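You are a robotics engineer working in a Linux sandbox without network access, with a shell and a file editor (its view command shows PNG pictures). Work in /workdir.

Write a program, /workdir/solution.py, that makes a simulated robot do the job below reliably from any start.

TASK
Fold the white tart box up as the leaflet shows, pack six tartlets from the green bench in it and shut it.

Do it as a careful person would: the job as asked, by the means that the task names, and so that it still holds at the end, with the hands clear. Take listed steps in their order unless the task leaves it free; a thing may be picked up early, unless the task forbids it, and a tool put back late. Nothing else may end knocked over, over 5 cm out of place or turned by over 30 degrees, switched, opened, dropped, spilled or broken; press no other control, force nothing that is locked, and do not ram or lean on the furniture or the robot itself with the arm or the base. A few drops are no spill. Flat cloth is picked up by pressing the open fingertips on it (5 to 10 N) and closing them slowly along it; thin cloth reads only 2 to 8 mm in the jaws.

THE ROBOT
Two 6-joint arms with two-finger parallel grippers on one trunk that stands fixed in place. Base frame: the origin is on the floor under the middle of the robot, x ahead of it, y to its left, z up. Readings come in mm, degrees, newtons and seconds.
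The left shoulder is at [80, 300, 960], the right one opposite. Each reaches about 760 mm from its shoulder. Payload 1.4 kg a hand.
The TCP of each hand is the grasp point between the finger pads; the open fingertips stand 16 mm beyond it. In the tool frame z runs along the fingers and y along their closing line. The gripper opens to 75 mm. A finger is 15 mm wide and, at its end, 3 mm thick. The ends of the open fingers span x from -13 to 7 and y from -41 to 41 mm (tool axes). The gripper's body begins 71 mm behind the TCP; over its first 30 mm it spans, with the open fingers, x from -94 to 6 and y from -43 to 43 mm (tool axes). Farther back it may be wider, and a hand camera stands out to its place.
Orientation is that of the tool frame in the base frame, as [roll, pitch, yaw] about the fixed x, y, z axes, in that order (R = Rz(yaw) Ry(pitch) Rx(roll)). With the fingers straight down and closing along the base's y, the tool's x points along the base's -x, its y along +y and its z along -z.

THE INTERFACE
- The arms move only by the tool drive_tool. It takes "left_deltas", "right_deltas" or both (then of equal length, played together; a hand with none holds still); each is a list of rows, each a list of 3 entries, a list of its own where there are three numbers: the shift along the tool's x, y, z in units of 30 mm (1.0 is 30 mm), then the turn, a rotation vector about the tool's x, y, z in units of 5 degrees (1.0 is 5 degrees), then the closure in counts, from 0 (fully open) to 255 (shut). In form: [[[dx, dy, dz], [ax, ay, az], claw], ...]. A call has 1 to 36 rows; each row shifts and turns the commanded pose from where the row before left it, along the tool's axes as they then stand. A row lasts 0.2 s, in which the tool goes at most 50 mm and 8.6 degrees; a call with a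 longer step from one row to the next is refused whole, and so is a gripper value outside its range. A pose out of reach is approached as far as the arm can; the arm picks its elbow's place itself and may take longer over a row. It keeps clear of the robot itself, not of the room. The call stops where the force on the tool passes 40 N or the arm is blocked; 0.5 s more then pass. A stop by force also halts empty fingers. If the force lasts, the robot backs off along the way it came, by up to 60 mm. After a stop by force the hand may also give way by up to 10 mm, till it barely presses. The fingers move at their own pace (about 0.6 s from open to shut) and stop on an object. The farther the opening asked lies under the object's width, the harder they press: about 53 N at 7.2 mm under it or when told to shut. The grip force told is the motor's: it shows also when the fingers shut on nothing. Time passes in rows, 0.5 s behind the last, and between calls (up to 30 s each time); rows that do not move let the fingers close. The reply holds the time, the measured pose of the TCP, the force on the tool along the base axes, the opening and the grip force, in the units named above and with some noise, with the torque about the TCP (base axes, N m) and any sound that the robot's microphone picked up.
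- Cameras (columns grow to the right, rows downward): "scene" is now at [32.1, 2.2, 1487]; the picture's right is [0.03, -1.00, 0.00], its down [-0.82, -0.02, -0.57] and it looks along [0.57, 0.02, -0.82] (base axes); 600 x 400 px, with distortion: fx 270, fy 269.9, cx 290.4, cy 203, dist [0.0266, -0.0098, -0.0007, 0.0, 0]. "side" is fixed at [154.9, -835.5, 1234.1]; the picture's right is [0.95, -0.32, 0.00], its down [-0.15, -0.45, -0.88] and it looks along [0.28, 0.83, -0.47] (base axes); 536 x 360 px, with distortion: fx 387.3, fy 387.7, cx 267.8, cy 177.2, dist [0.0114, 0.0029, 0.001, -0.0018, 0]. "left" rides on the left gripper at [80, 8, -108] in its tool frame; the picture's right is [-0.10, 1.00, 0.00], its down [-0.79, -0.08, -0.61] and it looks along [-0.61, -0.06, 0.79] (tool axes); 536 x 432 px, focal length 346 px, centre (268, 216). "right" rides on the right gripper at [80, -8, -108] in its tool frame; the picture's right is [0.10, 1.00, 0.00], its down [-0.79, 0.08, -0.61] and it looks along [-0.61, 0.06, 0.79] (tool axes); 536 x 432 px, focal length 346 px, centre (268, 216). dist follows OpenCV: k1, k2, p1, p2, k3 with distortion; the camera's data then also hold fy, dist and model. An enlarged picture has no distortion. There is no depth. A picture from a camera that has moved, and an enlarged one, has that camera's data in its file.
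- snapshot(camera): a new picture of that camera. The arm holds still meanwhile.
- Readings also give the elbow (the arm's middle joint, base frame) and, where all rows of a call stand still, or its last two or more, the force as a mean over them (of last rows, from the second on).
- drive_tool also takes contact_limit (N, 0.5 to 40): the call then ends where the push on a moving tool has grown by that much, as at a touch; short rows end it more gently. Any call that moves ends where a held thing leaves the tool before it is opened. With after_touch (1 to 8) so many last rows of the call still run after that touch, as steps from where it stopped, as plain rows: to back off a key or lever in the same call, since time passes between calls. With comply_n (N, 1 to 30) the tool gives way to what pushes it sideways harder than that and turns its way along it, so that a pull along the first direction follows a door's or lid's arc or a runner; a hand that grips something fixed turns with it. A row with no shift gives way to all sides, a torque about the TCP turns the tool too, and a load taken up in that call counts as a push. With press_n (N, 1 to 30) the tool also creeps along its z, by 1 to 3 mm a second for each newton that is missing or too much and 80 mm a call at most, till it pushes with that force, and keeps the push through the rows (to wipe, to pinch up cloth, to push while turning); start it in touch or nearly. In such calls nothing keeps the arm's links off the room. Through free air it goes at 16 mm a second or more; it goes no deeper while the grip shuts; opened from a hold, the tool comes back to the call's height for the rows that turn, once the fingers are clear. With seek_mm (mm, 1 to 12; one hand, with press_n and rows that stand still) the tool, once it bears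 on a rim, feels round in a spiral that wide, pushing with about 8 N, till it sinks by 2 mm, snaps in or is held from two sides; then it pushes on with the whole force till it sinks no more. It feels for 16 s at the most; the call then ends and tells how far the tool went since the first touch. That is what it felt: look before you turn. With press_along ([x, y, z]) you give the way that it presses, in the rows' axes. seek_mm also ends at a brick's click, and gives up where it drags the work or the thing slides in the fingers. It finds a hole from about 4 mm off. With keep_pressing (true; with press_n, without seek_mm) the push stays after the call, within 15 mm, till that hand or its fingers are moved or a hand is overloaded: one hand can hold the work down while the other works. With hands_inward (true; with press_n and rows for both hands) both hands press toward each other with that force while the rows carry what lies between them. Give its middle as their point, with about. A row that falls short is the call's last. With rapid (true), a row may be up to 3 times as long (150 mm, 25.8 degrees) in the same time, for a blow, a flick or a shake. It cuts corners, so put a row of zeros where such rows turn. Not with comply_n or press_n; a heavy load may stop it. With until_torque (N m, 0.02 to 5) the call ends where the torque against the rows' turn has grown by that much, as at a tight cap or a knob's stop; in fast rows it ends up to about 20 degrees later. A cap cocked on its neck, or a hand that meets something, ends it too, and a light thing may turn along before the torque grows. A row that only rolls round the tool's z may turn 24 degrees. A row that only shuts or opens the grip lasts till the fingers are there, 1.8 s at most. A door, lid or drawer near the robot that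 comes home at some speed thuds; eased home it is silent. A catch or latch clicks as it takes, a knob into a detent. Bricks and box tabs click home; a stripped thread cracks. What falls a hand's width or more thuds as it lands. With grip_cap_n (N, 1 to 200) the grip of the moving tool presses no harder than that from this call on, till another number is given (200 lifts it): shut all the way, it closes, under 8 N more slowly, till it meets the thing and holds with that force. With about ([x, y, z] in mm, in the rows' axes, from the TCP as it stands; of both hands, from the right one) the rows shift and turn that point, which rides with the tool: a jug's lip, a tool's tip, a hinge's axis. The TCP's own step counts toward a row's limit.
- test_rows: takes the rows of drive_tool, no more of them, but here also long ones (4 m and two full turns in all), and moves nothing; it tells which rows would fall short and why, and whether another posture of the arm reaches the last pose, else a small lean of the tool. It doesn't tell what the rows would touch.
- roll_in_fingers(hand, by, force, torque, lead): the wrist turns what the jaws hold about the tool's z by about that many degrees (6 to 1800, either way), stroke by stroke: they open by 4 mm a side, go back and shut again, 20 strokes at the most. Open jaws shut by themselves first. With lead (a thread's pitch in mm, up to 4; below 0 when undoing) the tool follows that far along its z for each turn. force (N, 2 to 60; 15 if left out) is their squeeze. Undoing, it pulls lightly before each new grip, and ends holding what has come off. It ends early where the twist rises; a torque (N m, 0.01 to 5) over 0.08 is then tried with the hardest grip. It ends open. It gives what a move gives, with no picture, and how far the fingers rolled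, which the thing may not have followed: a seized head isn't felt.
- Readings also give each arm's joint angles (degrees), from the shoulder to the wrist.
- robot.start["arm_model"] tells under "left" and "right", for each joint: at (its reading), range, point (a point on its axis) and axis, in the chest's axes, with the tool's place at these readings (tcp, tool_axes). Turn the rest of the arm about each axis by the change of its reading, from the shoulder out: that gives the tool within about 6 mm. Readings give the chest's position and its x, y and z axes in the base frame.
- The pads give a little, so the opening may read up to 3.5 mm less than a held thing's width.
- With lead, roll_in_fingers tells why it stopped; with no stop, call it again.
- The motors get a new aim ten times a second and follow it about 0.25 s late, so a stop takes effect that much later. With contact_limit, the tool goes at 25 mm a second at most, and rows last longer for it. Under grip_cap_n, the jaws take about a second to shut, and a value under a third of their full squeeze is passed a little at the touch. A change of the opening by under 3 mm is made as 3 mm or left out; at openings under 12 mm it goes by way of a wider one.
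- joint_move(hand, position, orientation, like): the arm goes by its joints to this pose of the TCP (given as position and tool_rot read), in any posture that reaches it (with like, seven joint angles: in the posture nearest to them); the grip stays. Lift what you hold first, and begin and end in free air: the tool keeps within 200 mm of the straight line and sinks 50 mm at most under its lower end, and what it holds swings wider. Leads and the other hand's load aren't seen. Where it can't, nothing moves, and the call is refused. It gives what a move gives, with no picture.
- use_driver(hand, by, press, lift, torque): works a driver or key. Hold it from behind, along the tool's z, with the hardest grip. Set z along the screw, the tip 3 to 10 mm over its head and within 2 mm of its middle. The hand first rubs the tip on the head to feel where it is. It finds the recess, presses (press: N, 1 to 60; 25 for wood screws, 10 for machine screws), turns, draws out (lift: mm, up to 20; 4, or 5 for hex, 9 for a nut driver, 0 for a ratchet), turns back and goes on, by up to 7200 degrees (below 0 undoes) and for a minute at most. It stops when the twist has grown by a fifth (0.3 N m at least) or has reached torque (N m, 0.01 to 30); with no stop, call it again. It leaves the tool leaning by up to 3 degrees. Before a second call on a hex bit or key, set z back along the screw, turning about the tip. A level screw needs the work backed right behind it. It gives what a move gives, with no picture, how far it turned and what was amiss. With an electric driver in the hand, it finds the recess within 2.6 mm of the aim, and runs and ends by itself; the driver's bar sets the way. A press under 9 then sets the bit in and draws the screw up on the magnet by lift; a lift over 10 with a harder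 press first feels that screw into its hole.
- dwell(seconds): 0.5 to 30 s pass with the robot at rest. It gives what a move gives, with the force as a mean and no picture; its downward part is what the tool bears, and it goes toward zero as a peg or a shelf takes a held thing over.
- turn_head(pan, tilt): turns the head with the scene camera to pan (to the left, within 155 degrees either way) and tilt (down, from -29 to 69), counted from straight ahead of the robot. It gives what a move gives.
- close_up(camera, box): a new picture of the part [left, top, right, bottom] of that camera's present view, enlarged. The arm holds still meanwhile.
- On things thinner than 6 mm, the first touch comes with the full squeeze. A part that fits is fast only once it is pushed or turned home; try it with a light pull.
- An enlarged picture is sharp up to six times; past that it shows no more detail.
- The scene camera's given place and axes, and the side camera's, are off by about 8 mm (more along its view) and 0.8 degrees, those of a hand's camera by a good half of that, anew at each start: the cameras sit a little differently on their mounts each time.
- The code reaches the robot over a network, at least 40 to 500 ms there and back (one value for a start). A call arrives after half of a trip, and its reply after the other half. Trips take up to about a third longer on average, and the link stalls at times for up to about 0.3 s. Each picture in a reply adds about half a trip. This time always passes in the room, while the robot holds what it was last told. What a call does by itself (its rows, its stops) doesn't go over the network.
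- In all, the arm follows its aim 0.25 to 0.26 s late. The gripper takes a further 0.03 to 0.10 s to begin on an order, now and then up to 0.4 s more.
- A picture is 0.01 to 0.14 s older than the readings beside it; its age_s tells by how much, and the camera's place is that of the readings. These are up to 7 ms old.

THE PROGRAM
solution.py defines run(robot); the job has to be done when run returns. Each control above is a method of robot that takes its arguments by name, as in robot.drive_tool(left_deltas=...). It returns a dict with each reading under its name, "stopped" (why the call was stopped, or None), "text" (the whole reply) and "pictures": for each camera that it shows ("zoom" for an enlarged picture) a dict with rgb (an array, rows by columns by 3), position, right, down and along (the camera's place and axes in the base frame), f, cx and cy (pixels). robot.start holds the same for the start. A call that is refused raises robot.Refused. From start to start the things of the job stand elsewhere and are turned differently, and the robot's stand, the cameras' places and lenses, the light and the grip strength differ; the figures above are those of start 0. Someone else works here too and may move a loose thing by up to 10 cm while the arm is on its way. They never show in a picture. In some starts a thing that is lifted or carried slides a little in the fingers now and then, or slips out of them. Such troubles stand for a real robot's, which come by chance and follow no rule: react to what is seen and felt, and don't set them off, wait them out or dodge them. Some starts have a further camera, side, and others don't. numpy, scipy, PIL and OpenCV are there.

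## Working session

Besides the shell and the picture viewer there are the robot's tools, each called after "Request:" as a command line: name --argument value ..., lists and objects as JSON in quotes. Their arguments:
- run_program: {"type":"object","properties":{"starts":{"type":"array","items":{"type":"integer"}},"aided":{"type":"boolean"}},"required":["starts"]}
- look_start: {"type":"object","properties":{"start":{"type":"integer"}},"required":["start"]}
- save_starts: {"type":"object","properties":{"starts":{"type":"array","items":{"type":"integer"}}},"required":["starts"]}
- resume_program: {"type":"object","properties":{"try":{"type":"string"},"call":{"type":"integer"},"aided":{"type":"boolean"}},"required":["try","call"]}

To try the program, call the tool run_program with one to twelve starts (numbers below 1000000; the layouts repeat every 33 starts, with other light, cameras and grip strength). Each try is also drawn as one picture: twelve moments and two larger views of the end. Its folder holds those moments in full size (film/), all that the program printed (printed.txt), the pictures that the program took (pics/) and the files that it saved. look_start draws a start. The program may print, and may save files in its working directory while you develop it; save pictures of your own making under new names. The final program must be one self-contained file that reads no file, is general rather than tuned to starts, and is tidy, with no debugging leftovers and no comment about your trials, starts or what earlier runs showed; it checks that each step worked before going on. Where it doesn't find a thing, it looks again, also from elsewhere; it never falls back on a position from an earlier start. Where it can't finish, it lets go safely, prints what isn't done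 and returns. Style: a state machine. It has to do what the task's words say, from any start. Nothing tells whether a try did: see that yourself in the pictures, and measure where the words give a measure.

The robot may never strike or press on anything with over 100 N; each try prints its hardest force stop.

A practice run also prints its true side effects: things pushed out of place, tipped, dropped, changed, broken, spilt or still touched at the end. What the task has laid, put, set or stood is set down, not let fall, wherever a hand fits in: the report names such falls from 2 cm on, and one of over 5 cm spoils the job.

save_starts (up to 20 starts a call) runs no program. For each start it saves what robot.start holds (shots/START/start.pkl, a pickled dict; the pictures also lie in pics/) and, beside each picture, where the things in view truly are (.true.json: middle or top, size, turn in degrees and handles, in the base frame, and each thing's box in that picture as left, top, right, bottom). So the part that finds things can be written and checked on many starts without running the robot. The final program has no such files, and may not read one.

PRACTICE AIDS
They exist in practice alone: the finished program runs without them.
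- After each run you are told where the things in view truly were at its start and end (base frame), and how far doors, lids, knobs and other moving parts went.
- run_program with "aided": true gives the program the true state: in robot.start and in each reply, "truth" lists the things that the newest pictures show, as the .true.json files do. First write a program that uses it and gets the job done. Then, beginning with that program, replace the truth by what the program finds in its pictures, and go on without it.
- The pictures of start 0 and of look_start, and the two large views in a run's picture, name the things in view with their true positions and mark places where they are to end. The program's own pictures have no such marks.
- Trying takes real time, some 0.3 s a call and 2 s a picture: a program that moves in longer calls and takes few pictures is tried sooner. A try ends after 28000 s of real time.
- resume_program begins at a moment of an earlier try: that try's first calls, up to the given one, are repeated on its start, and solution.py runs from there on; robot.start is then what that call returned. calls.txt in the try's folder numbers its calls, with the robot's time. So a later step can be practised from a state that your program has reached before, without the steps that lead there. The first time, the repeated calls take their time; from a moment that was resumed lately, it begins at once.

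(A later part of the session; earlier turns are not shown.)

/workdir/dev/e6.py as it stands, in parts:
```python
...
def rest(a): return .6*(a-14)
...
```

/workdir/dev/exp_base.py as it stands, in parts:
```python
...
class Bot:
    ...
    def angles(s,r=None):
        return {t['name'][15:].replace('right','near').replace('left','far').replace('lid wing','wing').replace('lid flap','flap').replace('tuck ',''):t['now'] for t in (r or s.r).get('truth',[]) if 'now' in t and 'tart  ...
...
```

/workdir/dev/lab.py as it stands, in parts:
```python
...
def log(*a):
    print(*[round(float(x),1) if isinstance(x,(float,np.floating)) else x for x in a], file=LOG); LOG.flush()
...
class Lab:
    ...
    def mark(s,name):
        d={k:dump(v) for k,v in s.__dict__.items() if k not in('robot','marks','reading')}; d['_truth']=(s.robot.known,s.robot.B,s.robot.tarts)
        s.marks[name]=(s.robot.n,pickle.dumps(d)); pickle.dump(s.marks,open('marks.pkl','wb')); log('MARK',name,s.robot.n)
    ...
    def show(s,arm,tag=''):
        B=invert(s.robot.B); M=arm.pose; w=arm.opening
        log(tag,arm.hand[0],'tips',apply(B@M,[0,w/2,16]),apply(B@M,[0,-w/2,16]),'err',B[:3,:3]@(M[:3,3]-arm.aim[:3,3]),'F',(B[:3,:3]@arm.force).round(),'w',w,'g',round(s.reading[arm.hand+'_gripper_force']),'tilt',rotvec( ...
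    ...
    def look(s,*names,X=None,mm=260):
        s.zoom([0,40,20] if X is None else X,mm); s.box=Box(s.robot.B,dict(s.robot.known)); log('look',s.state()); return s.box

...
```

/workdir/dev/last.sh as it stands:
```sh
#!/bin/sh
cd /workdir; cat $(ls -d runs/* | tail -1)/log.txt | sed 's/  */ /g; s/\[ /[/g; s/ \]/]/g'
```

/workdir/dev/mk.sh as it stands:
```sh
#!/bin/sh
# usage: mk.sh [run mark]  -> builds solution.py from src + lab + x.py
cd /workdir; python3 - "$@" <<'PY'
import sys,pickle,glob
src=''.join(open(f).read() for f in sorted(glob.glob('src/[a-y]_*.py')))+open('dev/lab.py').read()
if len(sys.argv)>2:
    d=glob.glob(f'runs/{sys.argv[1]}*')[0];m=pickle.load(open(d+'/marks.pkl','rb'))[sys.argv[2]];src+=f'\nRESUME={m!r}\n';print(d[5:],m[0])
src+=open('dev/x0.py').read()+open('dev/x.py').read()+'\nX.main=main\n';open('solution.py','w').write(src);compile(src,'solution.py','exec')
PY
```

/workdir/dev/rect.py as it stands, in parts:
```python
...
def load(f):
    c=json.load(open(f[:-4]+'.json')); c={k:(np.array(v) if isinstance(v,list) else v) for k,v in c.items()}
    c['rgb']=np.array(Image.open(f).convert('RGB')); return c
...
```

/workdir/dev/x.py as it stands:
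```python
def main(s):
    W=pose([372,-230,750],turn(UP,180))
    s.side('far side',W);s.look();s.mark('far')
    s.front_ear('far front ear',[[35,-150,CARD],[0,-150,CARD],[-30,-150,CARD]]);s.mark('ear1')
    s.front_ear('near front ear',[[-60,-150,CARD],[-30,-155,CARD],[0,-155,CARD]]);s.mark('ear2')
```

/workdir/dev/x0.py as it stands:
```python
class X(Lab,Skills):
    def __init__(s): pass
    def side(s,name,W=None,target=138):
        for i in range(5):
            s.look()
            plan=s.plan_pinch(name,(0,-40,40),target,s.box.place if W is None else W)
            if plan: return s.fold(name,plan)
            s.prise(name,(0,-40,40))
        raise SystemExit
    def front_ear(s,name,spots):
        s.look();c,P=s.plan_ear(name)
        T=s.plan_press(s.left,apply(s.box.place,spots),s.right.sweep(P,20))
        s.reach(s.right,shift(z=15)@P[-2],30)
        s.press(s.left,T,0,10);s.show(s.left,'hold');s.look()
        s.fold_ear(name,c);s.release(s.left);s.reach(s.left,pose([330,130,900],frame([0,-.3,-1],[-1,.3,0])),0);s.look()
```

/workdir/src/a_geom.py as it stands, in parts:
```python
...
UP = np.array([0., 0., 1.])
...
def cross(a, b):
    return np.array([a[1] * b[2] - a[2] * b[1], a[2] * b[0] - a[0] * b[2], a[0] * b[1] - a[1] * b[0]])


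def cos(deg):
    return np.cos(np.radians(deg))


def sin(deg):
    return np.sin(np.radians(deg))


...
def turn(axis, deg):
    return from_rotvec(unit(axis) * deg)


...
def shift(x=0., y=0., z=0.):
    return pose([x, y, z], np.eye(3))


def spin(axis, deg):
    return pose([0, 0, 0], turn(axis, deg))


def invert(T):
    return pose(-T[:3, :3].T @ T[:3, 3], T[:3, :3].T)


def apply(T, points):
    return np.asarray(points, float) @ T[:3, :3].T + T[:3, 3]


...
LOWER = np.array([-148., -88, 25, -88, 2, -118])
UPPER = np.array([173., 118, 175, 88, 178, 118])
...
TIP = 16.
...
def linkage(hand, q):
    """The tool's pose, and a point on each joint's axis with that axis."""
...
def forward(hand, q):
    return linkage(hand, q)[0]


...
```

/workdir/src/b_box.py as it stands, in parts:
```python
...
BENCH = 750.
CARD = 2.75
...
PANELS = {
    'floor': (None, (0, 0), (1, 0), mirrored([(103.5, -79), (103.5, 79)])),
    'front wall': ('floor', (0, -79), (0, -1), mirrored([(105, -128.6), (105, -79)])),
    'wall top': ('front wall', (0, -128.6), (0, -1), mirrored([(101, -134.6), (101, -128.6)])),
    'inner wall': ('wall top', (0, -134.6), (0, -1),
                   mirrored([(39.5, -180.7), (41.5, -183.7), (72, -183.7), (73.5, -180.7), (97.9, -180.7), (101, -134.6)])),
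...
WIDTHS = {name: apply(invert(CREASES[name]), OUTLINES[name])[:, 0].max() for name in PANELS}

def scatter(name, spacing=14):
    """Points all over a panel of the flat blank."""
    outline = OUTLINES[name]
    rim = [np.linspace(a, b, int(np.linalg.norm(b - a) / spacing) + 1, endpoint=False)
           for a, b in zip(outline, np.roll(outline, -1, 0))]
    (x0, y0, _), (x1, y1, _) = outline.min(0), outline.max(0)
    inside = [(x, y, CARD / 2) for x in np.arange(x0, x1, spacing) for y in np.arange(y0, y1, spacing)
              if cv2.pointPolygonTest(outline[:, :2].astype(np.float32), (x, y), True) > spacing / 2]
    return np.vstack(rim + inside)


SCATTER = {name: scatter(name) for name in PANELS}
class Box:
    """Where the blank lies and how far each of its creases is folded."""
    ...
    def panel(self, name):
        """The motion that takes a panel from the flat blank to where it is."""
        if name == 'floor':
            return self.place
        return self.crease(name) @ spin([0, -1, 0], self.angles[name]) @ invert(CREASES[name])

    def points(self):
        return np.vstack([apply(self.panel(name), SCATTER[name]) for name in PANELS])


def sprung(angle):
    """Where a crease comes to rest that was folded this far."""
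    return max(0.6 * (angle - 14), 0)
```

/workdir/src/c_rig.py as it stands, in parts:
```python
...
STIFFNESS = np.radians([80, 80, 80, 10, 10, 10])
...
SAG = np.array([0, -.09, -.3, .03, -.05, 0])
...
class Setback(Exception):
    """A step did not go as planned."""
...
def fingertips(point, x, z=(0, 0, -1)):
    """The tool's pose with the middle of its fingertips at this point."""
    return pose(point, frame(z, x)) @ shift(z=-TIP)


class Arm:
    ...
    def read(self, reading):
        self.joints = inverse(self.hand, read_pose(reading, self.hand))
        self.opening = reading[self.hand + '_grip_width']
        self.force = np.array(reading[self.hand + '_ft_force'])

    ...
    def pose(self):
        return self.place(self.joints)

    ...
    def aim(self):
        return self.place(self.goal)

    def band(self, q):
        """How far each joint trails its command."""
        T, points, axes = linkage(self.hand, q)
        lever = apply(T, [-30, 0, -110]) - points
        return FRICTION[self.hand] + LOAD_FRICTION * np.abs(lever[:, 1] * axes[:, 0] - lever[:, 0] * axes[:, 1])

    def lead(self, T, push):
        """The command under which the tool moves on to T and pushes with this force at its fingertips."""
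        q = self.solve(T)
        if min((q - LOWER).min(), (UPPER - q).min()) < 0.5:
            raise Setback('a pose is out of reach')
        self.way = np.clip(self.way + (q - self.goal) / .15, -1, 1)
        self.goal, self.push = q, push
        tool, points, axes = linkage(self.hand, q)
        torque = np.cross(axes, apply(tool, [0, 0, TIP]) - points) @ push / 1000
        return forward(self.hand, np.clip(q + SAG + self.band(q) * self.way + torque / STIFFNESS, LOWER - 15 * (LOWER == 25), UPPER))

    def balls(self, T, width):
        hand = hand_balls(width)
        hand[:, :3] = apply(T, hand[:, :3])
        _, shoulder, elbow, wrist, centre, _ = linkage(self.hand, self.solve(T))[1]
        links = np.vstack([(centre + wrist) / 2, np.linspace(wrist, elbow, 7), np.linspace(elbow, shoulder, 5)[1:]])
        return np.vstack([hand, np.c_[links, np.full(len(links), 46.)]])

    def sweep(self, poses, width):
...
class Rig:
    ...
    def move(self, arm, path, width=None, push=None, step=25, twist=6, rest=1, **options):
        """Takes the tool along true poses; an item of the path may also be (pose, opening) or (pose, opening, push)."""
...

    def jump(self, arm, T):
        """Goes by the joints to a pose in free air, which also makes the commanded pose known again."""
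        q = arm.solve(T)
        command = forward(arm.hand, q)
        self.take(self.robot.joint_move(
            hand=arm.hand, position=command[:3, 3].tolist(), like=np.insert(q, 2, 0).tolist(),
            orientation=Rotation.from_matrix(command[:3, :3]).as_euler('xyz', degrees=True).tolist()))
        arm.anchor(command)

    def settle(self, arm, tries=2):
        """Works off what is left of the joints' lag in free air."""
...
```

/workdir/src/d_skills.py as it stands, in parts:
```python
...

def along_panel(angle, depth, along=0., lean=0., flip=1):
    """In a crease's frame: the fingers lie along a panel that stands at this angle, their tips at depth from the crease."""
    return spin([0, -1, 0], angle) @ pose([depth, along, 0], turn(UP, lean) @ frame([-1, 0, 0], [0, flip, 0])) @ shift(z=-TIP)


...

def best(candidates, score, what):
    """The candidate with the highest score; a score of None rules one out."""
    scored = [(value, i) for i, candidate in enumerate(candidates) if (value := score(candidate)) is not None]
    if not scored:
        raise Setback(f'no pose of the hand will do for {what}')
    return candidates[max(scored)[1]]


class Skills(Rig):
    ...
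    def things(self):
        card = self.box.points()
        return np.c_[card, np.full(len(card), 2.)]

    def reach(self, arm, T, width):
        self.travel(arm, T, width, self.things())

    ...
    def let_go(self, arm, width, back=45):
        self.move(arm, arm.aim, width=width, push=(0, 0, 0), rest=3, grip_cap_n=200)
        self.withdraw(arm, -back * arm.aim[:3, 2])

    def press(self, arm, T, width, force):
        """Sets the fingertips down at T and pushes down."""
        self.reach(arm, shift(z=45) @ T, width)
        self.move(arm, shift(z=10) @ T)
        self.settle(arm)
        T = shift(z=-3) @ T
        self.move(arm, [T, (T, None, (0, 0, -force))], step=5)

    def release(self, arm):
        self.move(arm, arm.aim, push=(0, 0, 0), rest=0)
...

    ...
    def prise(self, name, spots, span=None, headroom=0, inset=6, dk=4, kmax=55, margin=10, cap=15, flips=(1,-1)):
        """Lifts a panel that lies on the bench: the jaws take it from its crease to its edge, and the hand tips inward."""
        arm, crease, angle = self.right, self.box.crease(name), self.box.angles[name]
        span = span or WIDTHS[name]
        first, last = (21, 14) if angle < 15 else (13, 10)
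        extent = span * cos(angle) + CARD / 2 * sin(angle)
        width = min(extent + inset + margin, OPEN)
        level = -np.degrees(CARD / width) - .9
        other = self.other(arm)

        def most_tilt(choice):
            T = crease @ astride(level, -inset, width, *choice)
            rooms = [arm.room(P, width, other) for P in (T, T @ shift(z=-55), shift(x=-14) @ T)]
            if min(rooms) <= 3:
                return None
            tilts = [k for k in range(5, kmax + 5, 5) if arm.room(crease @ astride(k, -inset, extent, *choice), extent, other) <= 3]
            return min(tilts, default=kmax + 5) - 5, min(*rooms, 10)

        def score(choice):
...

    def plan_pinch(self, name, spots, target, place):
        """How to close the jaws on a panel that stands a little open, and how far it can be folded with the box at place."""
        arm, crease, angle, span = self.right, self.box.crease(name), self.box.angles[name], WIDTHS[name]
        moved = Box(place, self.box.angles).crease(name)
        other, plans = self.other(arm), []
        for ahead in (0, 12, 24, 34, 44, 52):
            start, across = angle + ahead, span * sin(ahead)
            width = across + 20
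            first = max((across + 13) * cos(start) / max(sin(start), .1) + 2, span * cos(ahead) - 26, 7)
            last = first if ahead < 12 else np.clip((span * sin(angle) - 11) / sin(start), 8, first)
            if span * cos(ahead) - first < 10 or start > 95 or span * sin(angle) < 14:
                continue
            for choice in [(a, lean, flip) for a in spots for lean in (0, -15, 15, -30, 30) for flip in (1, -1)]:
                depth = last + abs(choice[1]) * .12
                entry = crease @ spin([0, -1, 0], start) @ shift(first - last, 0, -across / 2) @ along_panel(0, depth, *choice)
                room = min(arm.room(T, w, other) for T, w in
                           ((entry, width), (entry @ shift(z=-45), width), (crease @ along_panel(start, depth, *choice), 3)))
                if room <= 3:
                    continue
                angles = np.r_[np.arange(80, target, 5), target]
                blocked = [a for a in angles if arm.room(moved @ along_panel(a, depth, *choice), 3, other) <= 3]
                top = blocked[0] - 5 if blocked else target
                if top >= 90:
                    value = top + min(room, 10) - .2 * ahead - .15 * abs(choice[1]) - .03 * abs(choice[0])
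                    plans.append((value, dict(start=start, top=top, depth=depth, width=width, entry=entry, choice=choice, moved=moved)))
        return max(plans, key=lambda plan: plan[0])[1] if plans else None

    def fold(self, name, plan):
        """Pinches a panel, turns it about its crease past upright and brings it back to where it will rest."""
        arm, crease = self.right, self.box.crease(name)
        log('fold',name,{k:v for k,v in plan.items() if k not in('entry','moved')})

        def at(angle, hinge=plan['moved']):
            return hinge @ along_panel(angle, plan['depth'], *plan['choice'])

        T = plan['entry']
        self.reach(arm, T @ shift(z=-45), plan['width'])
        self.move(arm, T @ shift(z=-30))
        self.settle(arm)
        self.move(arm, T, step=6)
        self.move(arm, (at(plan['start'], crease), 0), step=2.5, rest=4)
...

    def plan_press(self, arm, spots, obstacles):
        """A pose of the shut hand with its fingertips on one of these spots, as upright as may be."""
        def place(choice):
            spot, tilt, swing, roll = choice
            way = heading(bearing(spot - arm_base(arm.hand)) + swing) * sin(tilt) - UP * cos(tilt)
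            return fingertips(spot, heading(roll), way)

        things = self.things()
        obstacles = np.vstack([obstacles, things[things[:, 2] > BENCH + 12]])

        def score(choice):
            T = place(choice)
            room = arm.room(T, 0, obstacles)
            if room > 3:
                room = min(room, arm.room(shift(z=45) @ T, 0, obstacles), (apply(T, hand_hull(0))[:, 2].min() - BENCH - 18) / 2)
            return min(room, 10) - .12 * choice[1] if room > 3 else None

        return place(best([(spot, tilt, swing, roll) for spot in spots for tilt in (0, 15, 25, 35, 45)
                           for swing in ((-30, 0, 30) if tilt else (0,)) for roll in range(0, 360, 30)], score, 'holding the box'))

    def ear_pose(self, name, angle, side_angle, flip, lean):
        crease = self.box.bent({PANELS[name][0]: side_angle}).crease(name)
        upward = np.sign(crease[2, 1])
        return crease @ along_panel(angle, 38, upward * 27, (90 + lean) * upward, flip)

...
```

```bash
cd /workdir && python3 - <<'E'
p='src/d_skills.py';s=open(p).read()
a=s.index("    def plan_pinch(");b=s.index("    def plan_press(")
s=s[:a]+'''    def plan_pinch(self, name, spots, target, place):
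        """How to close the jaws on a panel that stands a little open, and how far it can be folded with the box at place."""
        arm, crease, angle, span = self.right, self.box.crease(name), self.box.angles[name], WIDTHS[name]
        moved = Box(place, self.box.angles).crease(name)
        other, plans = self.other(arm), []
        for ahead in (0, 12, 24, 34, 44, 52, 58):
            start = angle + ahead
            if angle < 15 or start > max(95, angle):
                continue
            lowest = max(5 * cos(ahead) / sin(angle), (4 + (span * sin(ahead) + 11) * cos(start)) / sin(start))
            for choice in [(a, lean, flip) for a in spots for lean in (0, -15, 15, -30, 30) for flip in (1, -1)]:
                overlap = min(span * cos(ahead) - lowest - .12 * abs(choice[1]), 26)
                if overlap < 13:
                    continue
                closing = [jaws_at_edge(crease, span, start, skew, overlap, choice) for skew in np.linspace(ahead, 0, 8)]
                entry, width = closing[0][0], closing[0][1] + 19
                room = min(arm.room(T, w, other) for T, w in ((entry, width), (entry @ shift(z=-45), width), closing[-1]))
                if room <= 3:
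                    continue
                blocked = [a for a in np.r_[np.arange(80, target, 5), target]
                           if arm.room(moved @ along_panel(a, span - overlap, *choice), 3, other) <= 3]
                top = blocked[0] - 5 if blocked else target
                if top >= 90:
                    value = top + min(room, 10) + .5 * min(overlap, 20) - .2 * ahead - .15 * abs(choice[1]) - .03 * abs(choice[0])
                    plans.append((value, dict(start=start, top=top, depth=span - overlap, closing=closing, choice=choice, moved=moved)))
        return max(plans, key=lambda plan: plan[0])[1] if plans else None

    def fold(self, name, plan):
        """Pinches a panel, turns it about its crease past upright and brings it back to where it will rest."""
        arm, crease = self.right, self.box.crease(name)
        log('fold',name,{k:np.round(v,1).tolist() for k,v in plan.items() if k not in('closing','moved')})

        def at(angle, hinge=plan['moved']):
            return hinge @ along_panel(angle, plan['depth'], *plan['choice'])

        poses, widths = zip(*plan['closing'])
        self.reach(arm, poses[0] @ shift(z=-45), widths[0] + 19)
        self.move(arm, poses[0] @ shift(z=-30))
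        self.settle(arm)
        self.move(arm, poses[0], step=6)
        self.move(arm, [(poses[0], widths[0] + 8)] + list(zip(poses[:1] + poses, widths + (0,))), rest=3)
        self.show(arm,'shut')
        if not 1 < arm.opening < 8:
            raise Setback(f'the jaws did not close on the {name}')
        upright = max(plan['start'], 80)
        self.move(arm, [at(a, crease) for a in np.linspace(plan['start'], upright, 6)] + [at(upright)], step=14, twist=5)
        self.move(arm, [at(a) for a in np.linspace(upright, plan['top'], 10)], twist=8)
        self.show(arm,'top')
        self.move(arm, [at(a) for a in np.linspace(plan['top'], max(sprung(plan['top']), upright), 9)], twist=8)
        self.let_go(arm, 30, 50)

'''+s[b:]
s=s.replace('''def best(candidates''','''def jaws_at_edge(crease, span, slope, skew, overlap, choice):
    """Pose and opening of jaws at this slope that reach over the edge of a panel which still lies askew between them."""
    gap = overlap * np.tan(np.radians(skew))
    across = shift(z=gap / 2 - span * sin(skew))
    return crease @ spin([0, -1, 0], slope) @ across @ along_panel(0, span * cos(skew) - overlap, *choice), gap


def best(candidates''')
open(p,'w').write(s)
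E
dev/mk.sh 038 near
```

```text
038_start0 25
```

Request:
resume_program --try "038_start0" --call 25 --aided true

```text
start 0: the program ran to its end; ended at 211 s after 79 calls; force stops 0; side effects: none; picture: runs/045_start0/film.png
truly, at the start (base frame, mm): white tart box middle [441.0, -94.0, 751.0], turned 165.0 degrees; tartlet middle [388.0, 171.0, 760.0], turned -89.0 degrees; white tart box inside top [441.0, -96.0, 753.0], turned 165.0 degrees; tartlet middle [389.0, 295.0, 760.0], turned -41.0 degrees; tartlet middle [580.0, 150.0, 760.0], turned 87.0 degrees; tartlet middle [463.0, 152.0, 760.0], turned -25.0 degrees; tartlet middle [619.0, 256.0, 760.0], turned 123.0 degrees; tartlet middle [482.0, 294.0, 760.0], turned 22.0 degrees; white tart box right side middle [317.0, -60.0, 751.0], turned to 0.0 degrees (shut 90.0, open 0.0); white tart box right back ear middle [290.0, -160.0, 751.0], turned to 0.0 degrees (shut 90.0, open 0.0); white tart box right front ear middle [345.0, 41.0, 751.0], turned to -0.0 degrees (shut 90.0, open 0.0); white tart box back wall middle [414.0, -194.0, 751.0], turned to -0.0 degrees (shut 90.0, open 0.0); white tart box right lid wing middle [273.0, -261.0, 751.0], turned to 0.0 degrees (shut 90.0, open 0.0); white tart box front wall middle [468.0, 6.0, 751.0], turned to -0.0 degrees (shut 90.0, open 0.0); white tart box wall top middle [476.0, 33.0, 751.0], turned to -0.0 degrees (shut 90.0, open 0.0); white tart box inner wall middle [483.0, 59.0, 751.0], turned to -0.0 degrees (shut 90.0, open 0.0)
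truly, at the end (base frame, mm): white tart box middle [391.0, -230.0, 752.0], turned -173.0 degrees; tartlet middle [388.0, 171.0, 760.0], turned -89.0 degrees; white tart box inside top [391.0, -232.0, 753.0], turned -173.0 degrees; tartlet middle [389.0, 295.0, 760.0], turned -41.0 degrees; tartlet middle [580.0, 150.0, 760.0], turned 87.0 degrees; tartlet middle [463.0, 152.0, 760.0], turned -25.0 degrees; tartlet middle [619.0, 256.0, 760.0], turned 123.0 degrees; tartlet middle [482.0, 294.0, 760.0], turned 22.0 degrees; white tart box right front ear middle [298.0, -159.0, 783.0], turned to 78.0 degrees (shut 90.0, open 0.0); white tart box right side middle [280.0, -244.0, 775.0], turned to 73.1 degrees (shut 90.0, open 0.0); white tart box front wall middle [378.0, -127.0, 752.0], turned to 0.0 degrees (shut 90.0, open 0.0); white tart box wall top middle [375.0, -100.0, 752.0], turned to -0.2 degrees (shut 90.0, open 0.0); white tart box inner wall middle [371.0, -73.0, 752.0], turned to 0.2 degrees (shut 90.0, open 0.0); white tart box left front ear middle [466.0, -135.0, 784.0], turned to 70.8 degrees (shut 90.0, open 0.0); white tart box right back ear middle [292.0, -346.0, 775.0], turned to -1.0 degrees (shut 90.0, open 0.0); white tart box left side middle [502.0, -217.0, 775.0], turned to 69.4 degrees (shut 90.0, open 0.0)
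truly, parts that move: white tart box right side turns from 90 (shut) to 0 (open) degrees: 0 at the start, 0 to 85.5 on the way, 73.1 at the end; white tart box right back ear turns from 90 (shut) to 0 (open) degrees: 0 at the start, -1.1 to 0 on the way, -1 at the end; white tart box right front ear turns from 90 (shut) to 0 (open) degrees: -0 at the start, -1.2 to 148.8 on the way, 78 at the end; white tart box back wall turns from 90 (shut) to 0 (open) degrees: -0 at the start, -0.9 to -0 on the way, -0.9 at the end; white tart box right lid wing turns from 90 (shut) to 0 (open) degrees: 0 at the start, 0 to 0 on the way, 0 at the end; white tart box front wall turns from 90 (shut) to 0 (open) degrees: -0 at the start, -4.1 to 0.7 on the way, 0 at the end; white tart box wall top turns from 90 (shut) to 0 (open) degrees: -0 at the start, -0.2 to 1 on the way, -0.2 at the end; white tart box inner wall turns from 90 (shut) to 0 (open) degrees: -0 at the start, -0 to 2 on the way, 0.2 at the end
```

```bash
cd /workdir && dev/last.sh
```

```text
look box[371. -223.] y178 t0 ns=73
prise far side 0.0 (0, 0, -1) 55
 held r tips [-101.5 -1.1 -2.] [-152.8 -1.5 -4.8] err [-0.4 -1.5 -1.3] F [0. -0. 25.] w 51.4 g 10 tilt [0.3 0.2 0.4] box[374. -223.] y178 t0 ns=73
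 tilted r tips [-100.9 -0.2 -1.1] [-107.4 -0.5 6.9] err [12. -0.4 -17.] F [-1. -1. 15.] w 10.4 g 0 tilt [0.9 -4.1 0.9] box[373. -223.] y178 t0 ns=73 fs=7
look box[370. -225.] y178 t0 ns=73 fs=7
prise far side 7.3 (0, 0, -1) 55
 held r tips [-103.6 -0.9 -1.9] [-152.7 -1.3 -4.6] err [-1.4 -2.3 -1.1] F [3. 1. 25.] w 49.2 g 14 tilt [0.4 0.2 0.4] box[373. -224.] y178 t0 ns=73 fs=7
 tilted r tips [-102.4 1. -1.2] [-128.5 0.9 34.7] err [5.6 -0.2 -2.9] F [3. -2. 22.] w 44.4 g 12 tilt [0.5 -1.1 -0.6] box[368. -224.] y178 t0 ns=73 fs=63
look box[368. -225.] y178 t0 ns=73 fs=29
fold far side {'start': 81.0, 'top': 138, 'depth': 30.5, 'choice': [0, 0, 1]}
shut r tips [-113.5 0.9 30.7] [-110.9 0.9 31.1] err [0.1 0.1 -0.6] F [-12. 0. -1.] w 2.6 g 15 tilt [-0.2 -0.1 -0.1] box[364. -224.] y178 t0 ns=73 fs=79
top r tips [-85.4 0.2 22.8] [-83.7 0.3 20.9] err [1.2 -1.2 0.2] F [-1. 2. 6.] w 2.6 g 16 tilt [-0.5 -0.5 -0.1] box[367. -227.] y179 t0 ns=72 fs=136
 ~moved [8. 1.] drive_tool ['side:790', 'fold:650']
look box[371. -226.] y180 t0 ns=72 fs=70
MARK far 60
look box[371. -226.] y180 t0 ns=72 fs=70
far front ear -1.3 (12, 86, 1, 0) 8.8
hold l tips [39.5 -152.5 0.] [39.5 -152.5 0.] err [3.4 -2.3 0.3] F [0. -2. 17.] w 0.0 g 41 tilt [-0.9 -0.4 -0.4] box[372. -226.] y180 t0 ns=72 fs=70
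look box[372. -226.] y180 t0 ns=72 fs=70
shut r tips [-100.9 -114.6 23.8] [-98.7 -114.2 23.9] err [-3.3 0.1 -4.9] F [-12. -2. 0.] w 2.2 g 53 tilt [0.3 0.4 -0.5] box[374. -227.] y180 t0 ns=72 fs=86 ffe=10
 ~moved [19. -1.] drive_tool ['front_ear:798', 'fold_ear:710']
top r tips [-77.9 -48.6 26.8] [-79.8 -46.8 26.7] err [-7.1 -11.5 -2.9] F [-13. -5. -3.] w 2.6 g 53 tilt [-1.4 2.1 -6.1] box[393. -228.] y188 t1 ns=72 fw=-4 iw=2 fs=86 ffe=134
look box[391. -230.] y187 t0 ns=72 fs=69 ffe=71
MARK ear1 82
look box[391. -230.] y187 t0 ns=72 fs=69 ffe=71
near front ear -1.0 (0, 86, 1, 0) 10.0
hold l tips [-56.1 -153.4 2.6] [-56.1 -153.4 2.6] err [3.9 -3.2 3.] F [2. -4. 19.] w 0.0 g 41 tilt [-1. -0.1 0.] box[391. -230.] y187 t0 ns=72 fs=69 ffe=71
look box[391. -230.] y187 t0 ns=72 fs=69 ffe=71
shut r tips [107.6 -115.1 28.5] [105.7 -115.1 28.7] err [0.7 -1. 0.3] F [6. 3. -0.] w 1.9 g 53 tilt [0.4 0.4 0.1] box[391. -230.] y187 t0 ns=86 fs=69 ffe=71
top r tips [82.3 -39.8 30.9] [84.2 -38.7 30.8] err [-2.9 3.9 1.2] F [-5. 2. 2.] w 2.2 g 53 tilt [0.5 1. 1.] box[391. -230.] y187 t1 ns=85 nfe=149 fs=69 ffe=71
look box[391. -230.] y187 t0 ns=73 nfe=78 fs=69 ffe=71
MARK ear2 104
```

```bash
cd /workdir
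python3 - <<'E'
import json,glob,numpy as np
for n in range(20):
    T={}
    ta=[]
    for f in glob.glob(f'shots/{n}/pics/*.true.json'):
        d=json.load(open(f))
        for t in d if isinstance(d,list) else d['things']:
            if t['name']=='tartlet':
                if t['centre'][:2] not in ta: ta.append(t['centre'][:2])
            else: T[t['name']]=t
    b=T.get('white tart box')
    print(n,b and (b['centre'][:2],b['yaw']%360),sorted([(int(y),int(x)) for x,y in ta]))
E
```

```text
0 ([441.0, -94.0], 165.0) [(150, 580), (152, 463), (171, 388), (256, 619), (294, 482), (295, 389)]
1 ([448.0, -202.0], 150.0) [(40, 561), (44, 484), (73, 371), (151, 623), (154, 385), (154, 474)]
2 ([498.0, -97.0], 155.0) [(124, 633), (132, 429), (169, 509), (217, 674), (272, 524), (290, 434)]
3 ([481.0, -333.0], 166.0) [(-107, 543), (-39, 402), (-26, 478), (-25, 615), (59, 506), (90, 404)]
4 ([515.0, -202.0], 163.0) [(63, 541), (64, 428), (71, 635), (111, 719), (178, 449), (182, 539)]
5 ([403.0, -221.0], 193.0) [(14, 299), (21, 420), (25, 513), (35, 596), (112, 320), (150, 409)]
6 ([472.0, -89.0], 189.0) [(141, 373), (149, 474), (168, 615), (267, 560), (275, 462), (287, 357)]
7 ([451.0, -178.0], 173.0) [(58, 479), (66, 635), (79, 392), (143, 481), (162, 586), (176, 392)]
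8 ([431.0, -85.0], 185.0) [(134, 609), (162, 496), (164, 410), (243, 369), (249, 453), (251, 622)]
9 ([452.0, -283.0], 187.0) [(-58, 598), (-32, 388), (-25, 479), (34, 569), (54, 485), (63, 382)]
10 ([375.0, -112.0], 191.0) [(173, 318), (175, 390), (175, 553), (250, 387), (260, 541), (290, 304)]
11 ([450.0, -313.0], 188.0) [(-63, 486), (-58, 402), (-56, 584), (38, 466), (61, 371), (69, 562)]
12 ([403.0, -213.0], 187.0) [(3, 531), (46, 358), (67, 432), (149, 360), (155, 440), (158, 605)]
13 ([480.0, -104.0], 168.0) [(103, 341), (125, 490), (126, 590), (173, 697), (215, 487), (248, 401)]
14 ([346.0, -171.0], 150.0) [(68, 295), (75, 390), (89, 560), (140, 476), (153, 375), (192, 290)]
15 ([427.0, -174.0], 179.0) [(67, 419), (77, 313), (83, 599), (153, 333), (166, 553), (196, 431)]
16 ([370.0, -342.0], 189.0) [(-89, 434), (23, 453), (24, 268), (26, 375), (128, 289), (132, 467)]
17 ([402.0, -122.0], 186.0) [(113, 548), (125, 327), (127, 440), (205, 440), (233, 552), (240, 354)]
18 ([440.0, -259.0], 184.0) [(-53, 293), (-28, 422), (-25, 520), (-8, 604), (91, 335), (93, 414)]
19 ([511.0, -299.0], 156.0) [(-47, 615), (-40, 450), (-22, 533), (74, 538), (75, 451), (86, 619)]
```

```bash
cd /workdir && python3 - <<'E'
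p='src/d_skills.py';s=open(p).read()
s=s.replace('''    def reach(self, arm, T, width):''','''    def standing(self, *spared):
        """Balls on the card that stands off the bench, but for these panels."""
        card = self.box.points(spared)
        card = card[card[:, 2] > BENCH + 12]
        return np.c_[card, np.zeros(len(card))]

    def reach(self, arm, T, width):''')
s=s.replace('''        things = self.things()
        obstacles = np.vstack([obstacles, things[things[:, 2] > BENCH + 12]])
''','''        obstacles = np.vstack([obstacles, self.standing()])
''')
s=s.replace("for swing in ((-30, 0, 30) if tilt else (0,))","for swing in (range(-90, 91, 30) if tilt else (0,))")
s=s.replace('''        other = self.other(arm)

        def most_tilt''','''        other = np.vstack([self.other(arm), self.standing(*hanging_on(name))])

        def most_tilt''')
s=s.replace('''def best(candidates''','''def leading_tip(inward, height, tilt, width, along, lean, flip):
    """In a crease's frame: the inner fingertip is at this place, and the fingers point inward by tilt."""
    return shift(-inward, along, height) @ spin([0, -1, 0], 90 - tilt) @ shift(z=-width / 2) @ along_panel(0, 0, 0, lean, flip)


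def best(candidates''')
s+='''
    def roll_front(self):
        """The left hand shovels the front wall up, rolls the inner wall over the ears and squeezes it home."""
        arm = self.left

        def path(choice):
            crease = self.box.crease('front wall')
            return [(crease @ leading_tip(*point, *choice), point[3]) for point in ROLL]

        def score(choice):
            room = min(arm.room(T, width) for T, width in path(choice))
            return min(room, 12) - .12 * abs(choice[1]) - .05 * abs(choice[0]) if room > 3 else None

        choice = best([(a, lean, flip) for a in (-25, 0, 25) for lean in (0, -12, 12, -24, 24, -36, 36) for flip in (1, -1)], score, 'the front wall')
        swept = np.vstack([arm.balls(T, width) for T, width in path(choice)])
        hold = self.plan_press(self.right, apply(self.box.place, [[x, y, CARD] for x in (-30, 0, 30) for y in (0, 15)]), swept)
        log('roll',choice,score(choice),(invert(self.box.place)@hold)[:3].T)
        self.press(self.right, hold, 0, 12)
        self.show(self.right,'hold');self.look()
        points = path(choice)
        self.reach(arm, points[0][0], 0)
        self.settle(arm)
        for i in range(1,len(points),2):
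            self.move(arm, points[i:i+2], step=9, twist=4);self.show(arm,str(ROLL[i:i+2][-1]))
        self.move(arm, arm.aim, width=0, rest=4);self.show(arm,'sq')
'''
s=s.replace('''def along_panel(''','''# The way of the leading fingertip that rolls the front wall over: inward of the crease, height, tilt, opening.
ROLL = [(-135, 40, 45, 0), (-126, 8, 45, 0), (-92, 7, 45, 0), (-86, 27, 45, 0), (-70, 52, 45, 10), (-45, 73, 42, 25),
        (-15, 82, 40, 35), (8, 77, 36, 38), (24, 66, 30, 38), (34, 52, 20, 40), (37, 37, 10, 41), (30, 23, 0, 33), (7, 20, 0, 9)]


def along_panel(''',1)
s=s.replace("return crease @ along_panel(angle, 38, upward * 27,","return crease @ along_panel(angle, 41, upward * 29,")
open(p,'w').write(s)
p='src/b_box.py';s=open(p).read()
s=s.replace('''    def points(self):
        return np.vstack([apply(self.panel(name), SCATTER[name]) for name in PANELS])''','''    def points(self, spared=()):
        return np.vstack([apply(self.panel(name), SCATTER[name]) for name in PANELS if name not in spared])''')
s=s.replace('''def scatter(''','''def hanging_on(name):
    """A panel and all that moves with it."""
    return [name] + [other for child, panel in PANELS.items() if panel[0] == name for other in hanging_on(child)]


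def scatter(''')
open(p,'w').write(s)
E
cat > dev/x.py <<'E'
def main(s):
    s.watch=('near side','far side','near front ear','far front ear','front wall','wall top','inner wall')
    for i in range(3):
        s.look()
        if s.box.angles['wall top']+s.box.angles['inner wall']>14: break
        s.prise('wall top',(-25,0,25),span=52,inset=2)
    s.look();s.mark('pre')
    s.roll_front();s.look();s.mark('squeezed')
    s.let_go(s.left,30);s.release(s.right);s.look();s.mark('rolled')
E
dev/mk.sh 045 ear2
```

```text
045_start0 104
```

Request:
resume_program --try "045_start0" --call 104 --aided true

```text
start 0: the program ran to its end; ended at 273 s after 35 calls; force stops 0; side effects: tart box inner is still touched; picture: runs/046_start0/film.png
truly, at the start (base frame, mm): white tart box middle [441.0, -94.0, 751.0], turned 165.0 degrees; tartlet middle [388.0, 171.0, 760.0], turned -89.0 degrees; white tart box inside top [441.0, -96.0, 753.0], turned 165.0 degrees; tartlet middle [389.0, 295.0, 760.0], turned -41.0 degrees; tartlet middle [580.0, 150.0, 760.0], turned 87.0 degrees; tartlet middle [463.0, 152.0, 760.0], turned -25.0 degrees; tartlet middle [619.0, 256.0, 760.0], turned 123.0 degrees; tartlet middle [482.0, 294.0, 760.0], turned 22.0 degrees; white tart box right side middle [317.0, -60.0, 751.0], turned to 0.0 degrees (shut 90.0, open 0.0); white tart box right back ear middle [290.0, -160.0, 751.0], turned to 0.0 degrees (shut 90.0, open 0.0); white tart box right front ear middle [345.0, 41.0, 751.0], turned to -0.0 degrees (shut 90.0, open 0.0); white tart box back wall middle [414.0, -194.0, 751.0], turned to -0.0 degrees (shut 90.0, open 0.0); white tart box right lid wing middle [273.0, -261.0, 751.0], turned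 to 0.0 degrees (shut 90.0, open 0.0); white tart box front wall middle [468.0, 6.0, 751.0], turned to -0.0 degrees (shut 90.0, open 0.0); white tart box wall top middle [476.0, 33.0, 751.0], turned to -0.0 degrees (shut 90.0, open 0.0); white tart box inner wall middle [483.0, 59.0, 751.0], turned to -0.0 degrees (shut 90.0, open 0.0)
truly, at the end (base frame, mm): white tart box middle [390.0, -227.0, 751.0], turned -173.0 degrees; tartlet middle [388.0, 171.0, 760.0], turned -89.0 degrees; white tart box inside top [390.0, -229.0, 753.0], turned -173.0 degrees; tartlet middle [389.0, 295.0, 760.0], turned -41.0 degrees; tartlet middle [580.0, 150.0, 760.0], turned 87.0 degrees; tartlet middle [463.0, 152.0, 760.0], turned -25.0 degrees; tartlet middle [619.0, 256.0, 760.0], turned 123.0 degrees; tartlet middle [482.0, 294.0, 760.0], turned 22.0 degrees; white tart box inner wall middle [383.0, -170.0, 818.0], turned to 54.4 degrees (shut 90.0, open 0.0); white tart box wall top middle [381.0, -148.0, 804.0], turned to 11.9 degrees (shut 90.0, open 0.0); white tart box front wall middle [381.0, -148.0, 776.0], turned to 87.9 degrees (shut 90.0, open 0.0); white tart box right front ear middle [297.0, -166.0, 784.0], turned to 97.3 degrees (shut 90.0, open 0.0); white tart box left side middle [502.0, -214.0, 775.0], turned to 69.7 degrees (shut 90.0, open 0.0); white tart box left front ear middle [467.0, -146.0, 785.0], turned to 97.8 degrees (shut 90.0, open 0.0); white tart box back wall middle [402.0, -330.0, 752.0], turned to 0.0 degrees (shut 90.0, open 0.0); white tart box left back ear middle [515.0, -317.0, 774.0], turned to -1.3 degrees (shut 90.0, open 0.0)
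truly, parts that move: white tart box right side turns from 90 (shut) to 0 (open) degrees: 0 at the start, 0 to 85.5 on the way, 73 at the end; white tart box right back ear turns from 90 (shut) to 0 (open) degrees: 0 at the start, -1.1 to 0 on the way, -1 at the end; white tart box right front ear turns from 90 (shut) to 0 (open) degrees: -0 at the start, -1.2 to 148.8 on the way, 97.3 at the end; white tart box back wall turns from 90 (shut) to 0 (open) degrees: -0 at the start, -0.9 to 0.1 on the way, 0 at the end; white tart box right lid wing turns from 90 (shut) to 0 (open) degrees: 0 at the start, 0 to 0 on the way, 0 at the end; white tart box front wall turns from 90 (shut) to 0 (open) degrees: -0 at the start, -4.1 to 98.7 on the way, 87.9 at the end; white tart box wall top turns from 90 (shut) to 0 (open) degrees: -0 at the start, -0.2 to 17.5 on the way, 11.9 at the end; white tart box inner wall turns from 90 (shut) to 0 (open) degrees: -0 at the start, -0 to 66.5 on the way, 54.4 at the end
```

```bash
cd /workdir && dev/last.sh
```

```text
look box[391. -230.] y187 t0 ns=73 nfe=78 fs=69 ffe=71
prise wall top -0.2 (25, 15, 1) 55
 held r tips [29.2 -180. -2.9] [28.9 -127.6 -0.5] err [4. -0.1 0.5] F [3. 1. 27.] w 52.5 g 10 tilt [-0.7 -1.7 0.2] box[390. -225.] y187 t0 ns=73 nfe=68 fs=69 ffe=71
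 tilted r tips [27.4 -156.3 38.1] [27.9 -132.1 3.6] err [3.2 0.1 -0.4] F [-1. 0. 16.] w 42.2 g 13 tilt [0. -0.8 -0.1] box[390. -227.] y187 t0 ns=73 nfe=68 wt=10 iw=49 fs=69 ffe=71
look box[390. -228.] y187 t0 ns=73 nfe=68 wt=2 iw=21 fs=69 ffe=71
look box[390. -228.] y187 t0 ns=73 nfe=68 wt=2 iw=21 fs=69 ffe=71
MARK pre 117
roll (0, 36, 1) 2.0 [[1. -0.2 -0.1]
 [-0.1 -0.9 0.4]
 [-0.2 -0.4 -0.9]
 [-26.9 21. 17.3]]
hold r tips [-29.1 15.5 0.5] [-29.1 15.5 0.5] err [0.8 0.4 0.9] F [-3. 3. 18.] w 0.0 g 37 tilt [0.5 -0.1 0.2] box[390. -228.] y187 t0 ns=73 nfe=68 wt=2 iw=21 fs=69 ffe=71
look box[390. -228.] y187 t0 ns=73 nfe=68 wt=2 iw=21 fs=69 ffe=71
(-92, 7, 45, 0) l tips [-1. -170.1 7.4] [-1. -170.1 7.4] err [-1.1 0. -1.] F [2. -6. 5.] w 0.0 g 41 tilt [-0. -0.1 0.4] box[390. -227.] y187 t0 ns=73 nfe=68 wt=3 iw=21 fs=69 ffe=71
(-70, 52, 45, 10) l tips [-0. -165.7 35.9] [-0.2 -158.6 42.4] err [-0.3 -10.1 -10.2] F [-2. -3. -7.] w 9.6 g 0 tilt [-2.3 -0.9 0.8] box[390. -227.] y187 t0 ns=73 nfe=68 fw=11 wt=9 iw=30 fs=69 ffe=71
(-15, 82, 40, 35) l tips [1.2 -132.4 48.6] [0.7 -104.5 69.9] err [0.7 -11.5 -12.3] F [6. -11. 3.] w 35.1 g 0 tilt [-2.6 -1. 0.2] box[390. -227.] y187 t0 ns=73 nfe=68 fw=35 wt=18 iw=66 fs=69 ffe=71
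(24, 66, 30, 38) l tips [-1.7 -78.7 57.6] [-1.2 -46. 78.] err [-1.5 7.7 9.6] F [6. -11. 4.] w 38.5 g 1 tilt [1.9 0.8 -0.4] box[390. -227.] y187 t0 ns=73 nfe=97 fw=87 wt=12 iw=52 fs=66 ffe=99
(37, 37, 10, 41) l tips [-3.2 -70.6 60.7] [-2.6 -30.5 69.6] err [-2.6 10. 29.9] F [5. -15. 9.] w 41.1 g 0 tilt [2.5 2. -0.5] box[390. -227.] y187 t0 ns=73 nfe=121 fw=99 wt=14 iw=53 fs=70 ffe=119
(7, 20, 0, 9) l tips [-5.5 -43.8 67.] [-5.3 -33.9 68.4] err [-4.7 34.6 45.5] F [-1. 14. 7.] w 10.0 g 1 tilt [8.3 3.9 -1.] box[390. -227.] y187 t0 ns=73 nfe=121 fw=98 wt=14 iw=56 fs=71 ffe=120
sq l tips [-6.6 -37. 69.1] [-6.6 -37. 69.1] err [-5.9 36.4 46.9] F [1. 8. 4.] w 0.0 g 41 tilt [8.8 4. -1.] box[390. -227.] y187 t0 ns=73 nfe=118 fw=96 wt=14 iw=58 fs=71 ffe=117
look box[390. -227.] y187 t0 ns=73 nfe=118 fw=96 wt=14 iw=58 fs=71 ffe=117
MARK squeezed 134
look box[390. -227.] y187 t0 ns=73 nfe=97 fw=88 wt=12 iw=54 fs=70 ffe=98
MARK rolled 139
```

```bash
cd /workdir
python3 - <<'E'
p='src/c_rig.py';s=open(p).read()
s=s.replace('''        self.goal, self.push = q, push
        tool, points, axes = linkage(self.hand, q)
        torque = np.cross(axes, apply(tool, [0, 0, TIP]) - points) @ push / 1000
        return forward(self.hand, np.clip(q + SAG + self.band(q) * self.way + torque / STIFFNESS, LOWER - 15 * (LOWER == 25), UPPER))
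''','''        self.goal, self.push = q, push
        return forward(self.hand, np.clip(q + SAG + self.band(q) * self.way + self.give(q) @ push, LOWER - 15 * (LOWER == 25), UPPER))

    def give(self, q):
        """How far each joint gives per newton on the fingertips."""
        tool, points, axes = linkage(self.hand, q)
        return np.cross(axes, apply(tool, [0, 0, TIP]) - points) / 1000 / STIFFNESS[:, None]

    def lag(self):
        """The further push that would bring the tool to its aim."""
        return np.linalg.lstsq(self.give(self.goal), self.goal - self.joints, rcond=None)[0]
''')
s=s.replace('''    def jump(self''','''    def track(self, arm, path, most, **options):
        """Follows a path under a load, item by item, pushing as hard as the lag shows to be needed, up to most."""
        for item in path:
            push = arm.push + .8 * arm.lag()
            self.move(arm, [item], push=push * min(1, most / max(np.linalg.norm(push), 1e-6)), **options)

    def jump(self''')
open(p,'w').write(s)
p='src/d_skills.py';s=open(p).read()
s=s.replace('''        self.move(arm, [at(a) for a in np.linspace(plan['top'], max(sprung(plan['top']), upright), 9)], twist=8)
        self.let_go(arm, 30, 50)
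''','''        if flat is None:
            self.move(arm, [at(a) for a in np.linspace(plan['top'], max(sprung(plan['top']), upright), 9)], twist=8)
            return self.let_go(arm, 30, 50)

        def on_top(angle, slope):
            width = CARD + (WIDTHS[name] - plan['depth'] + 14) * sin(min(angle - slope, 90))
            return plan['moved'] @ outer_tip(angle, plan['depth'], slope, width, plan['choice']), width

        self.move(arm, [on_top(plan['top'], slope) for slope in np.linspace(plan['top'], 90, 8)[1:]], push=-3 * UP, twist=8)
        self.show(arm,'over')
        self.move(arm, [on_top(a, 90) for a in np.linspace(plan['top'], flat - 8, 5)[1:]], push=-6 * UP)
        self.show(arm,'flat')
        for a in (flat - 4, flat, flat):
            self.track(arm, [on_top(a, 90)], 20)
            self.show(arm,'flat')
        self.move(arm, [(on_top(a, 90)[0] @ shift(y=0), max(on_top(a, 90)[1], 0)) for a in np.linspace(flat, 92, 9)], push=(0, 0, 0))
        self.let_go(arm, 30, 50)
''')
s=s.replace("def fold(self, name, plan):","def fold(self, name, plan, flat=None):")
s=s.replace('''def leading_tip(''','''def outer_tip(angle, depth, slope, width, choice):
    """In a crease's frame: the outer fingertip touches a panel from outside, and the fingers have a slope of their own."""
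    return (spin([0, -1, 0], angle) @ shift(depth, 0, -CARD / 2) @ spin([0, -1, 0], slope - angle) @ shift(z=width / 2)
            @ along_panel(0, 0, *choice))


def leading_tip(''')
open(p,'w').write(s)
p='dev/x0.py';s=open(p).read()
s=s.replace("target=138):","target=132,flat=162):").replace("s.fold(name,plan)","s.fold(name,plan,flat)")
open(p,'w').write(s)
E
cat > dev/x.py <<'E'
def main(s):
    W=pose([372,-230,750],turn(UP,180))
    s.side('near side',W);s.look();s.mark('near')
    s.side('far side',W);s.look();s.mark('far')
E
dev/mk.sh 045 far
```

```text
045_start0 60
```

Request:
resume_program --try "045_start0" --call 60 --aided true

```text
start 0: the program ran to its end; ended at 205 s after 36 calls; force stops 0; side effects: none; picture: runs/047_start0/film.png
truly, at the start (base frame, mm): white tart box middle [441.0, -94.0, 751.0], turned 165.0 degrees; tartlet middle [388.0, 171.0, 760.0], turned -89.0 degrees; white tart box inside top [441.0, -96.0, 753.0], turned 165.0 degrees; tartlet middle [389.0, 295.0, 760.0], turned -41.0 degrees; tartlet middle [580.0, 150.0, 760.0], turned 87.0 degrees; tartlet middle [463.0, 152.0, 760.0], turned -25.0 degrees; tartlet middle [619.0, 256.0, 760.0], turned 123.0 degrees; tartlet middle [482.0, 294.0, 760.0], turned 22.0 degrees; white tart box right side middle [317.0, -60.0, 751.0], turned to 0.0 degrees (shut 90.0, open 0.0); white tart box right back ear middle [290.0, -160.0, 751.0], turned to 0.0 degrees (shut 90.0, open 0.0); white tart box right front ear middle [345.0, 41.0, 751.0], turned to -0.0 degrees (shut 90.0, open 0.0); white tart box back wall middle [414.0, -194.0, 751.0], turned to -0.0 degrees (shut 90.0, open 0.0); white tart box right lid wing middle [273.0, -261.0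, 751.0], turned to 0.0 degrees (shut 90.0, open 0.0); white tart box front wall middle [468.0, 6.0, 751.0], turned to -0.0 degrees (shut 90.0, open 0.0); white tart box wall top middle [476.0, 33.0, 751.0], turned to -0.0 degrees (shut 90.0, open 0.0); white tart box inner wall middle [483.0, 59.0, 751.0], turned to -0.0 degrees (shut 90.0, open 0.0)
truly, at the end (base frame, mm): white tart box middle [362.0, -229.0, 752.0], turned 180.0 degrees; tartlet middle [388.0, 171.0, 760.0], turned -89.0 degrees; white tart box inside top [362.0, -231.0, 753.0], turned 180.0 degrees; tartlet middle [389.0, 295.0, 760.0], turned -41.0 degrees; tartlet middle [580.0, 150.0, 760.0], turned 87.0 degrees; tartlet middle [463.0, 152.0, 760.0], turned -25.0 degrees; tartlet middle [619.0, 256.0, 760.0], turned 123.0 degrees; tartlet middle [482.0, 294.0, 760.0], turned 22.0 degrees; white tart box left side middle [474.0, -230.0, 775.0], turned to 71.4 degrees (shut 90.0, open 0.0); white tart box left front ear middle [475.0, -125.0, 775.0], turned to -1.2 degrees (shut 90.0, open 0.0); white tart box left back ear middle [474.0, -333.0, 775.0], turned to -1.3 degrees (shut 90.0, open 0.0); white tart box front wall middle [363.0, -126.0, 751.0], turned to 0.0 degrees (shut 90.0, open 0.0); white tart box back wall middle [362.0, -333.0, 752.0], turned to -0.0 degrees (shut 90.0, open 0.0); white tart box wall top middle [363.0, -98.0, 752.0], turned to 0.0 degrees (shut 90.0, open 0.0); white tart box inner wall middle [363.0, -70.0, 752.0], turned to 0.0 degrees (shut 90.0, open 0.0); white tart box left lid wing middle [480.0, -435.0, 752.0], turned to 0.1 degrees (shut 90.0, open 0.0)
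truly, parts that move: white tart box right side turns from 90 (shut) to 0 (open) degrees: 0 at the start, 0 to 130.4 on the way, 72.8 at the end; white tart box right back ear turns from 90 (shut) to 0 (open) degrees: 0 at the start, -1.1 to 0 on the way, -1 at the end; white tart box right front ear turns from 90 (shut) to 0 (open) degrees: -0 at the start, -1.1 to -0 on the way, -1 at the end; white tart box back wall turns from 90 (shut) to 0 (open) degrees: -0 at the start, -0.3 to -0 on the way, -0 at the end; white tart box right lid wing turns from 90 (shut) to 0 (open) degrees: 0 at the start, 0 to 0 on the way, 0 at the end; white tart box front wall turns from 90 (shut) to 0 (open) degrees: -0 at the start, -0 to 0.2 on the way, 0 at the end; white tart box wall top turns from 90 (shut) to 0 (open) degrees: -0 at the start, -0 to -0 on the way, 0 at the end; white tart box inner wall turns from 90 (shut) to 0 (open) degrees: -0 at the start, -0 to -0 on the way, 0 at the end
```

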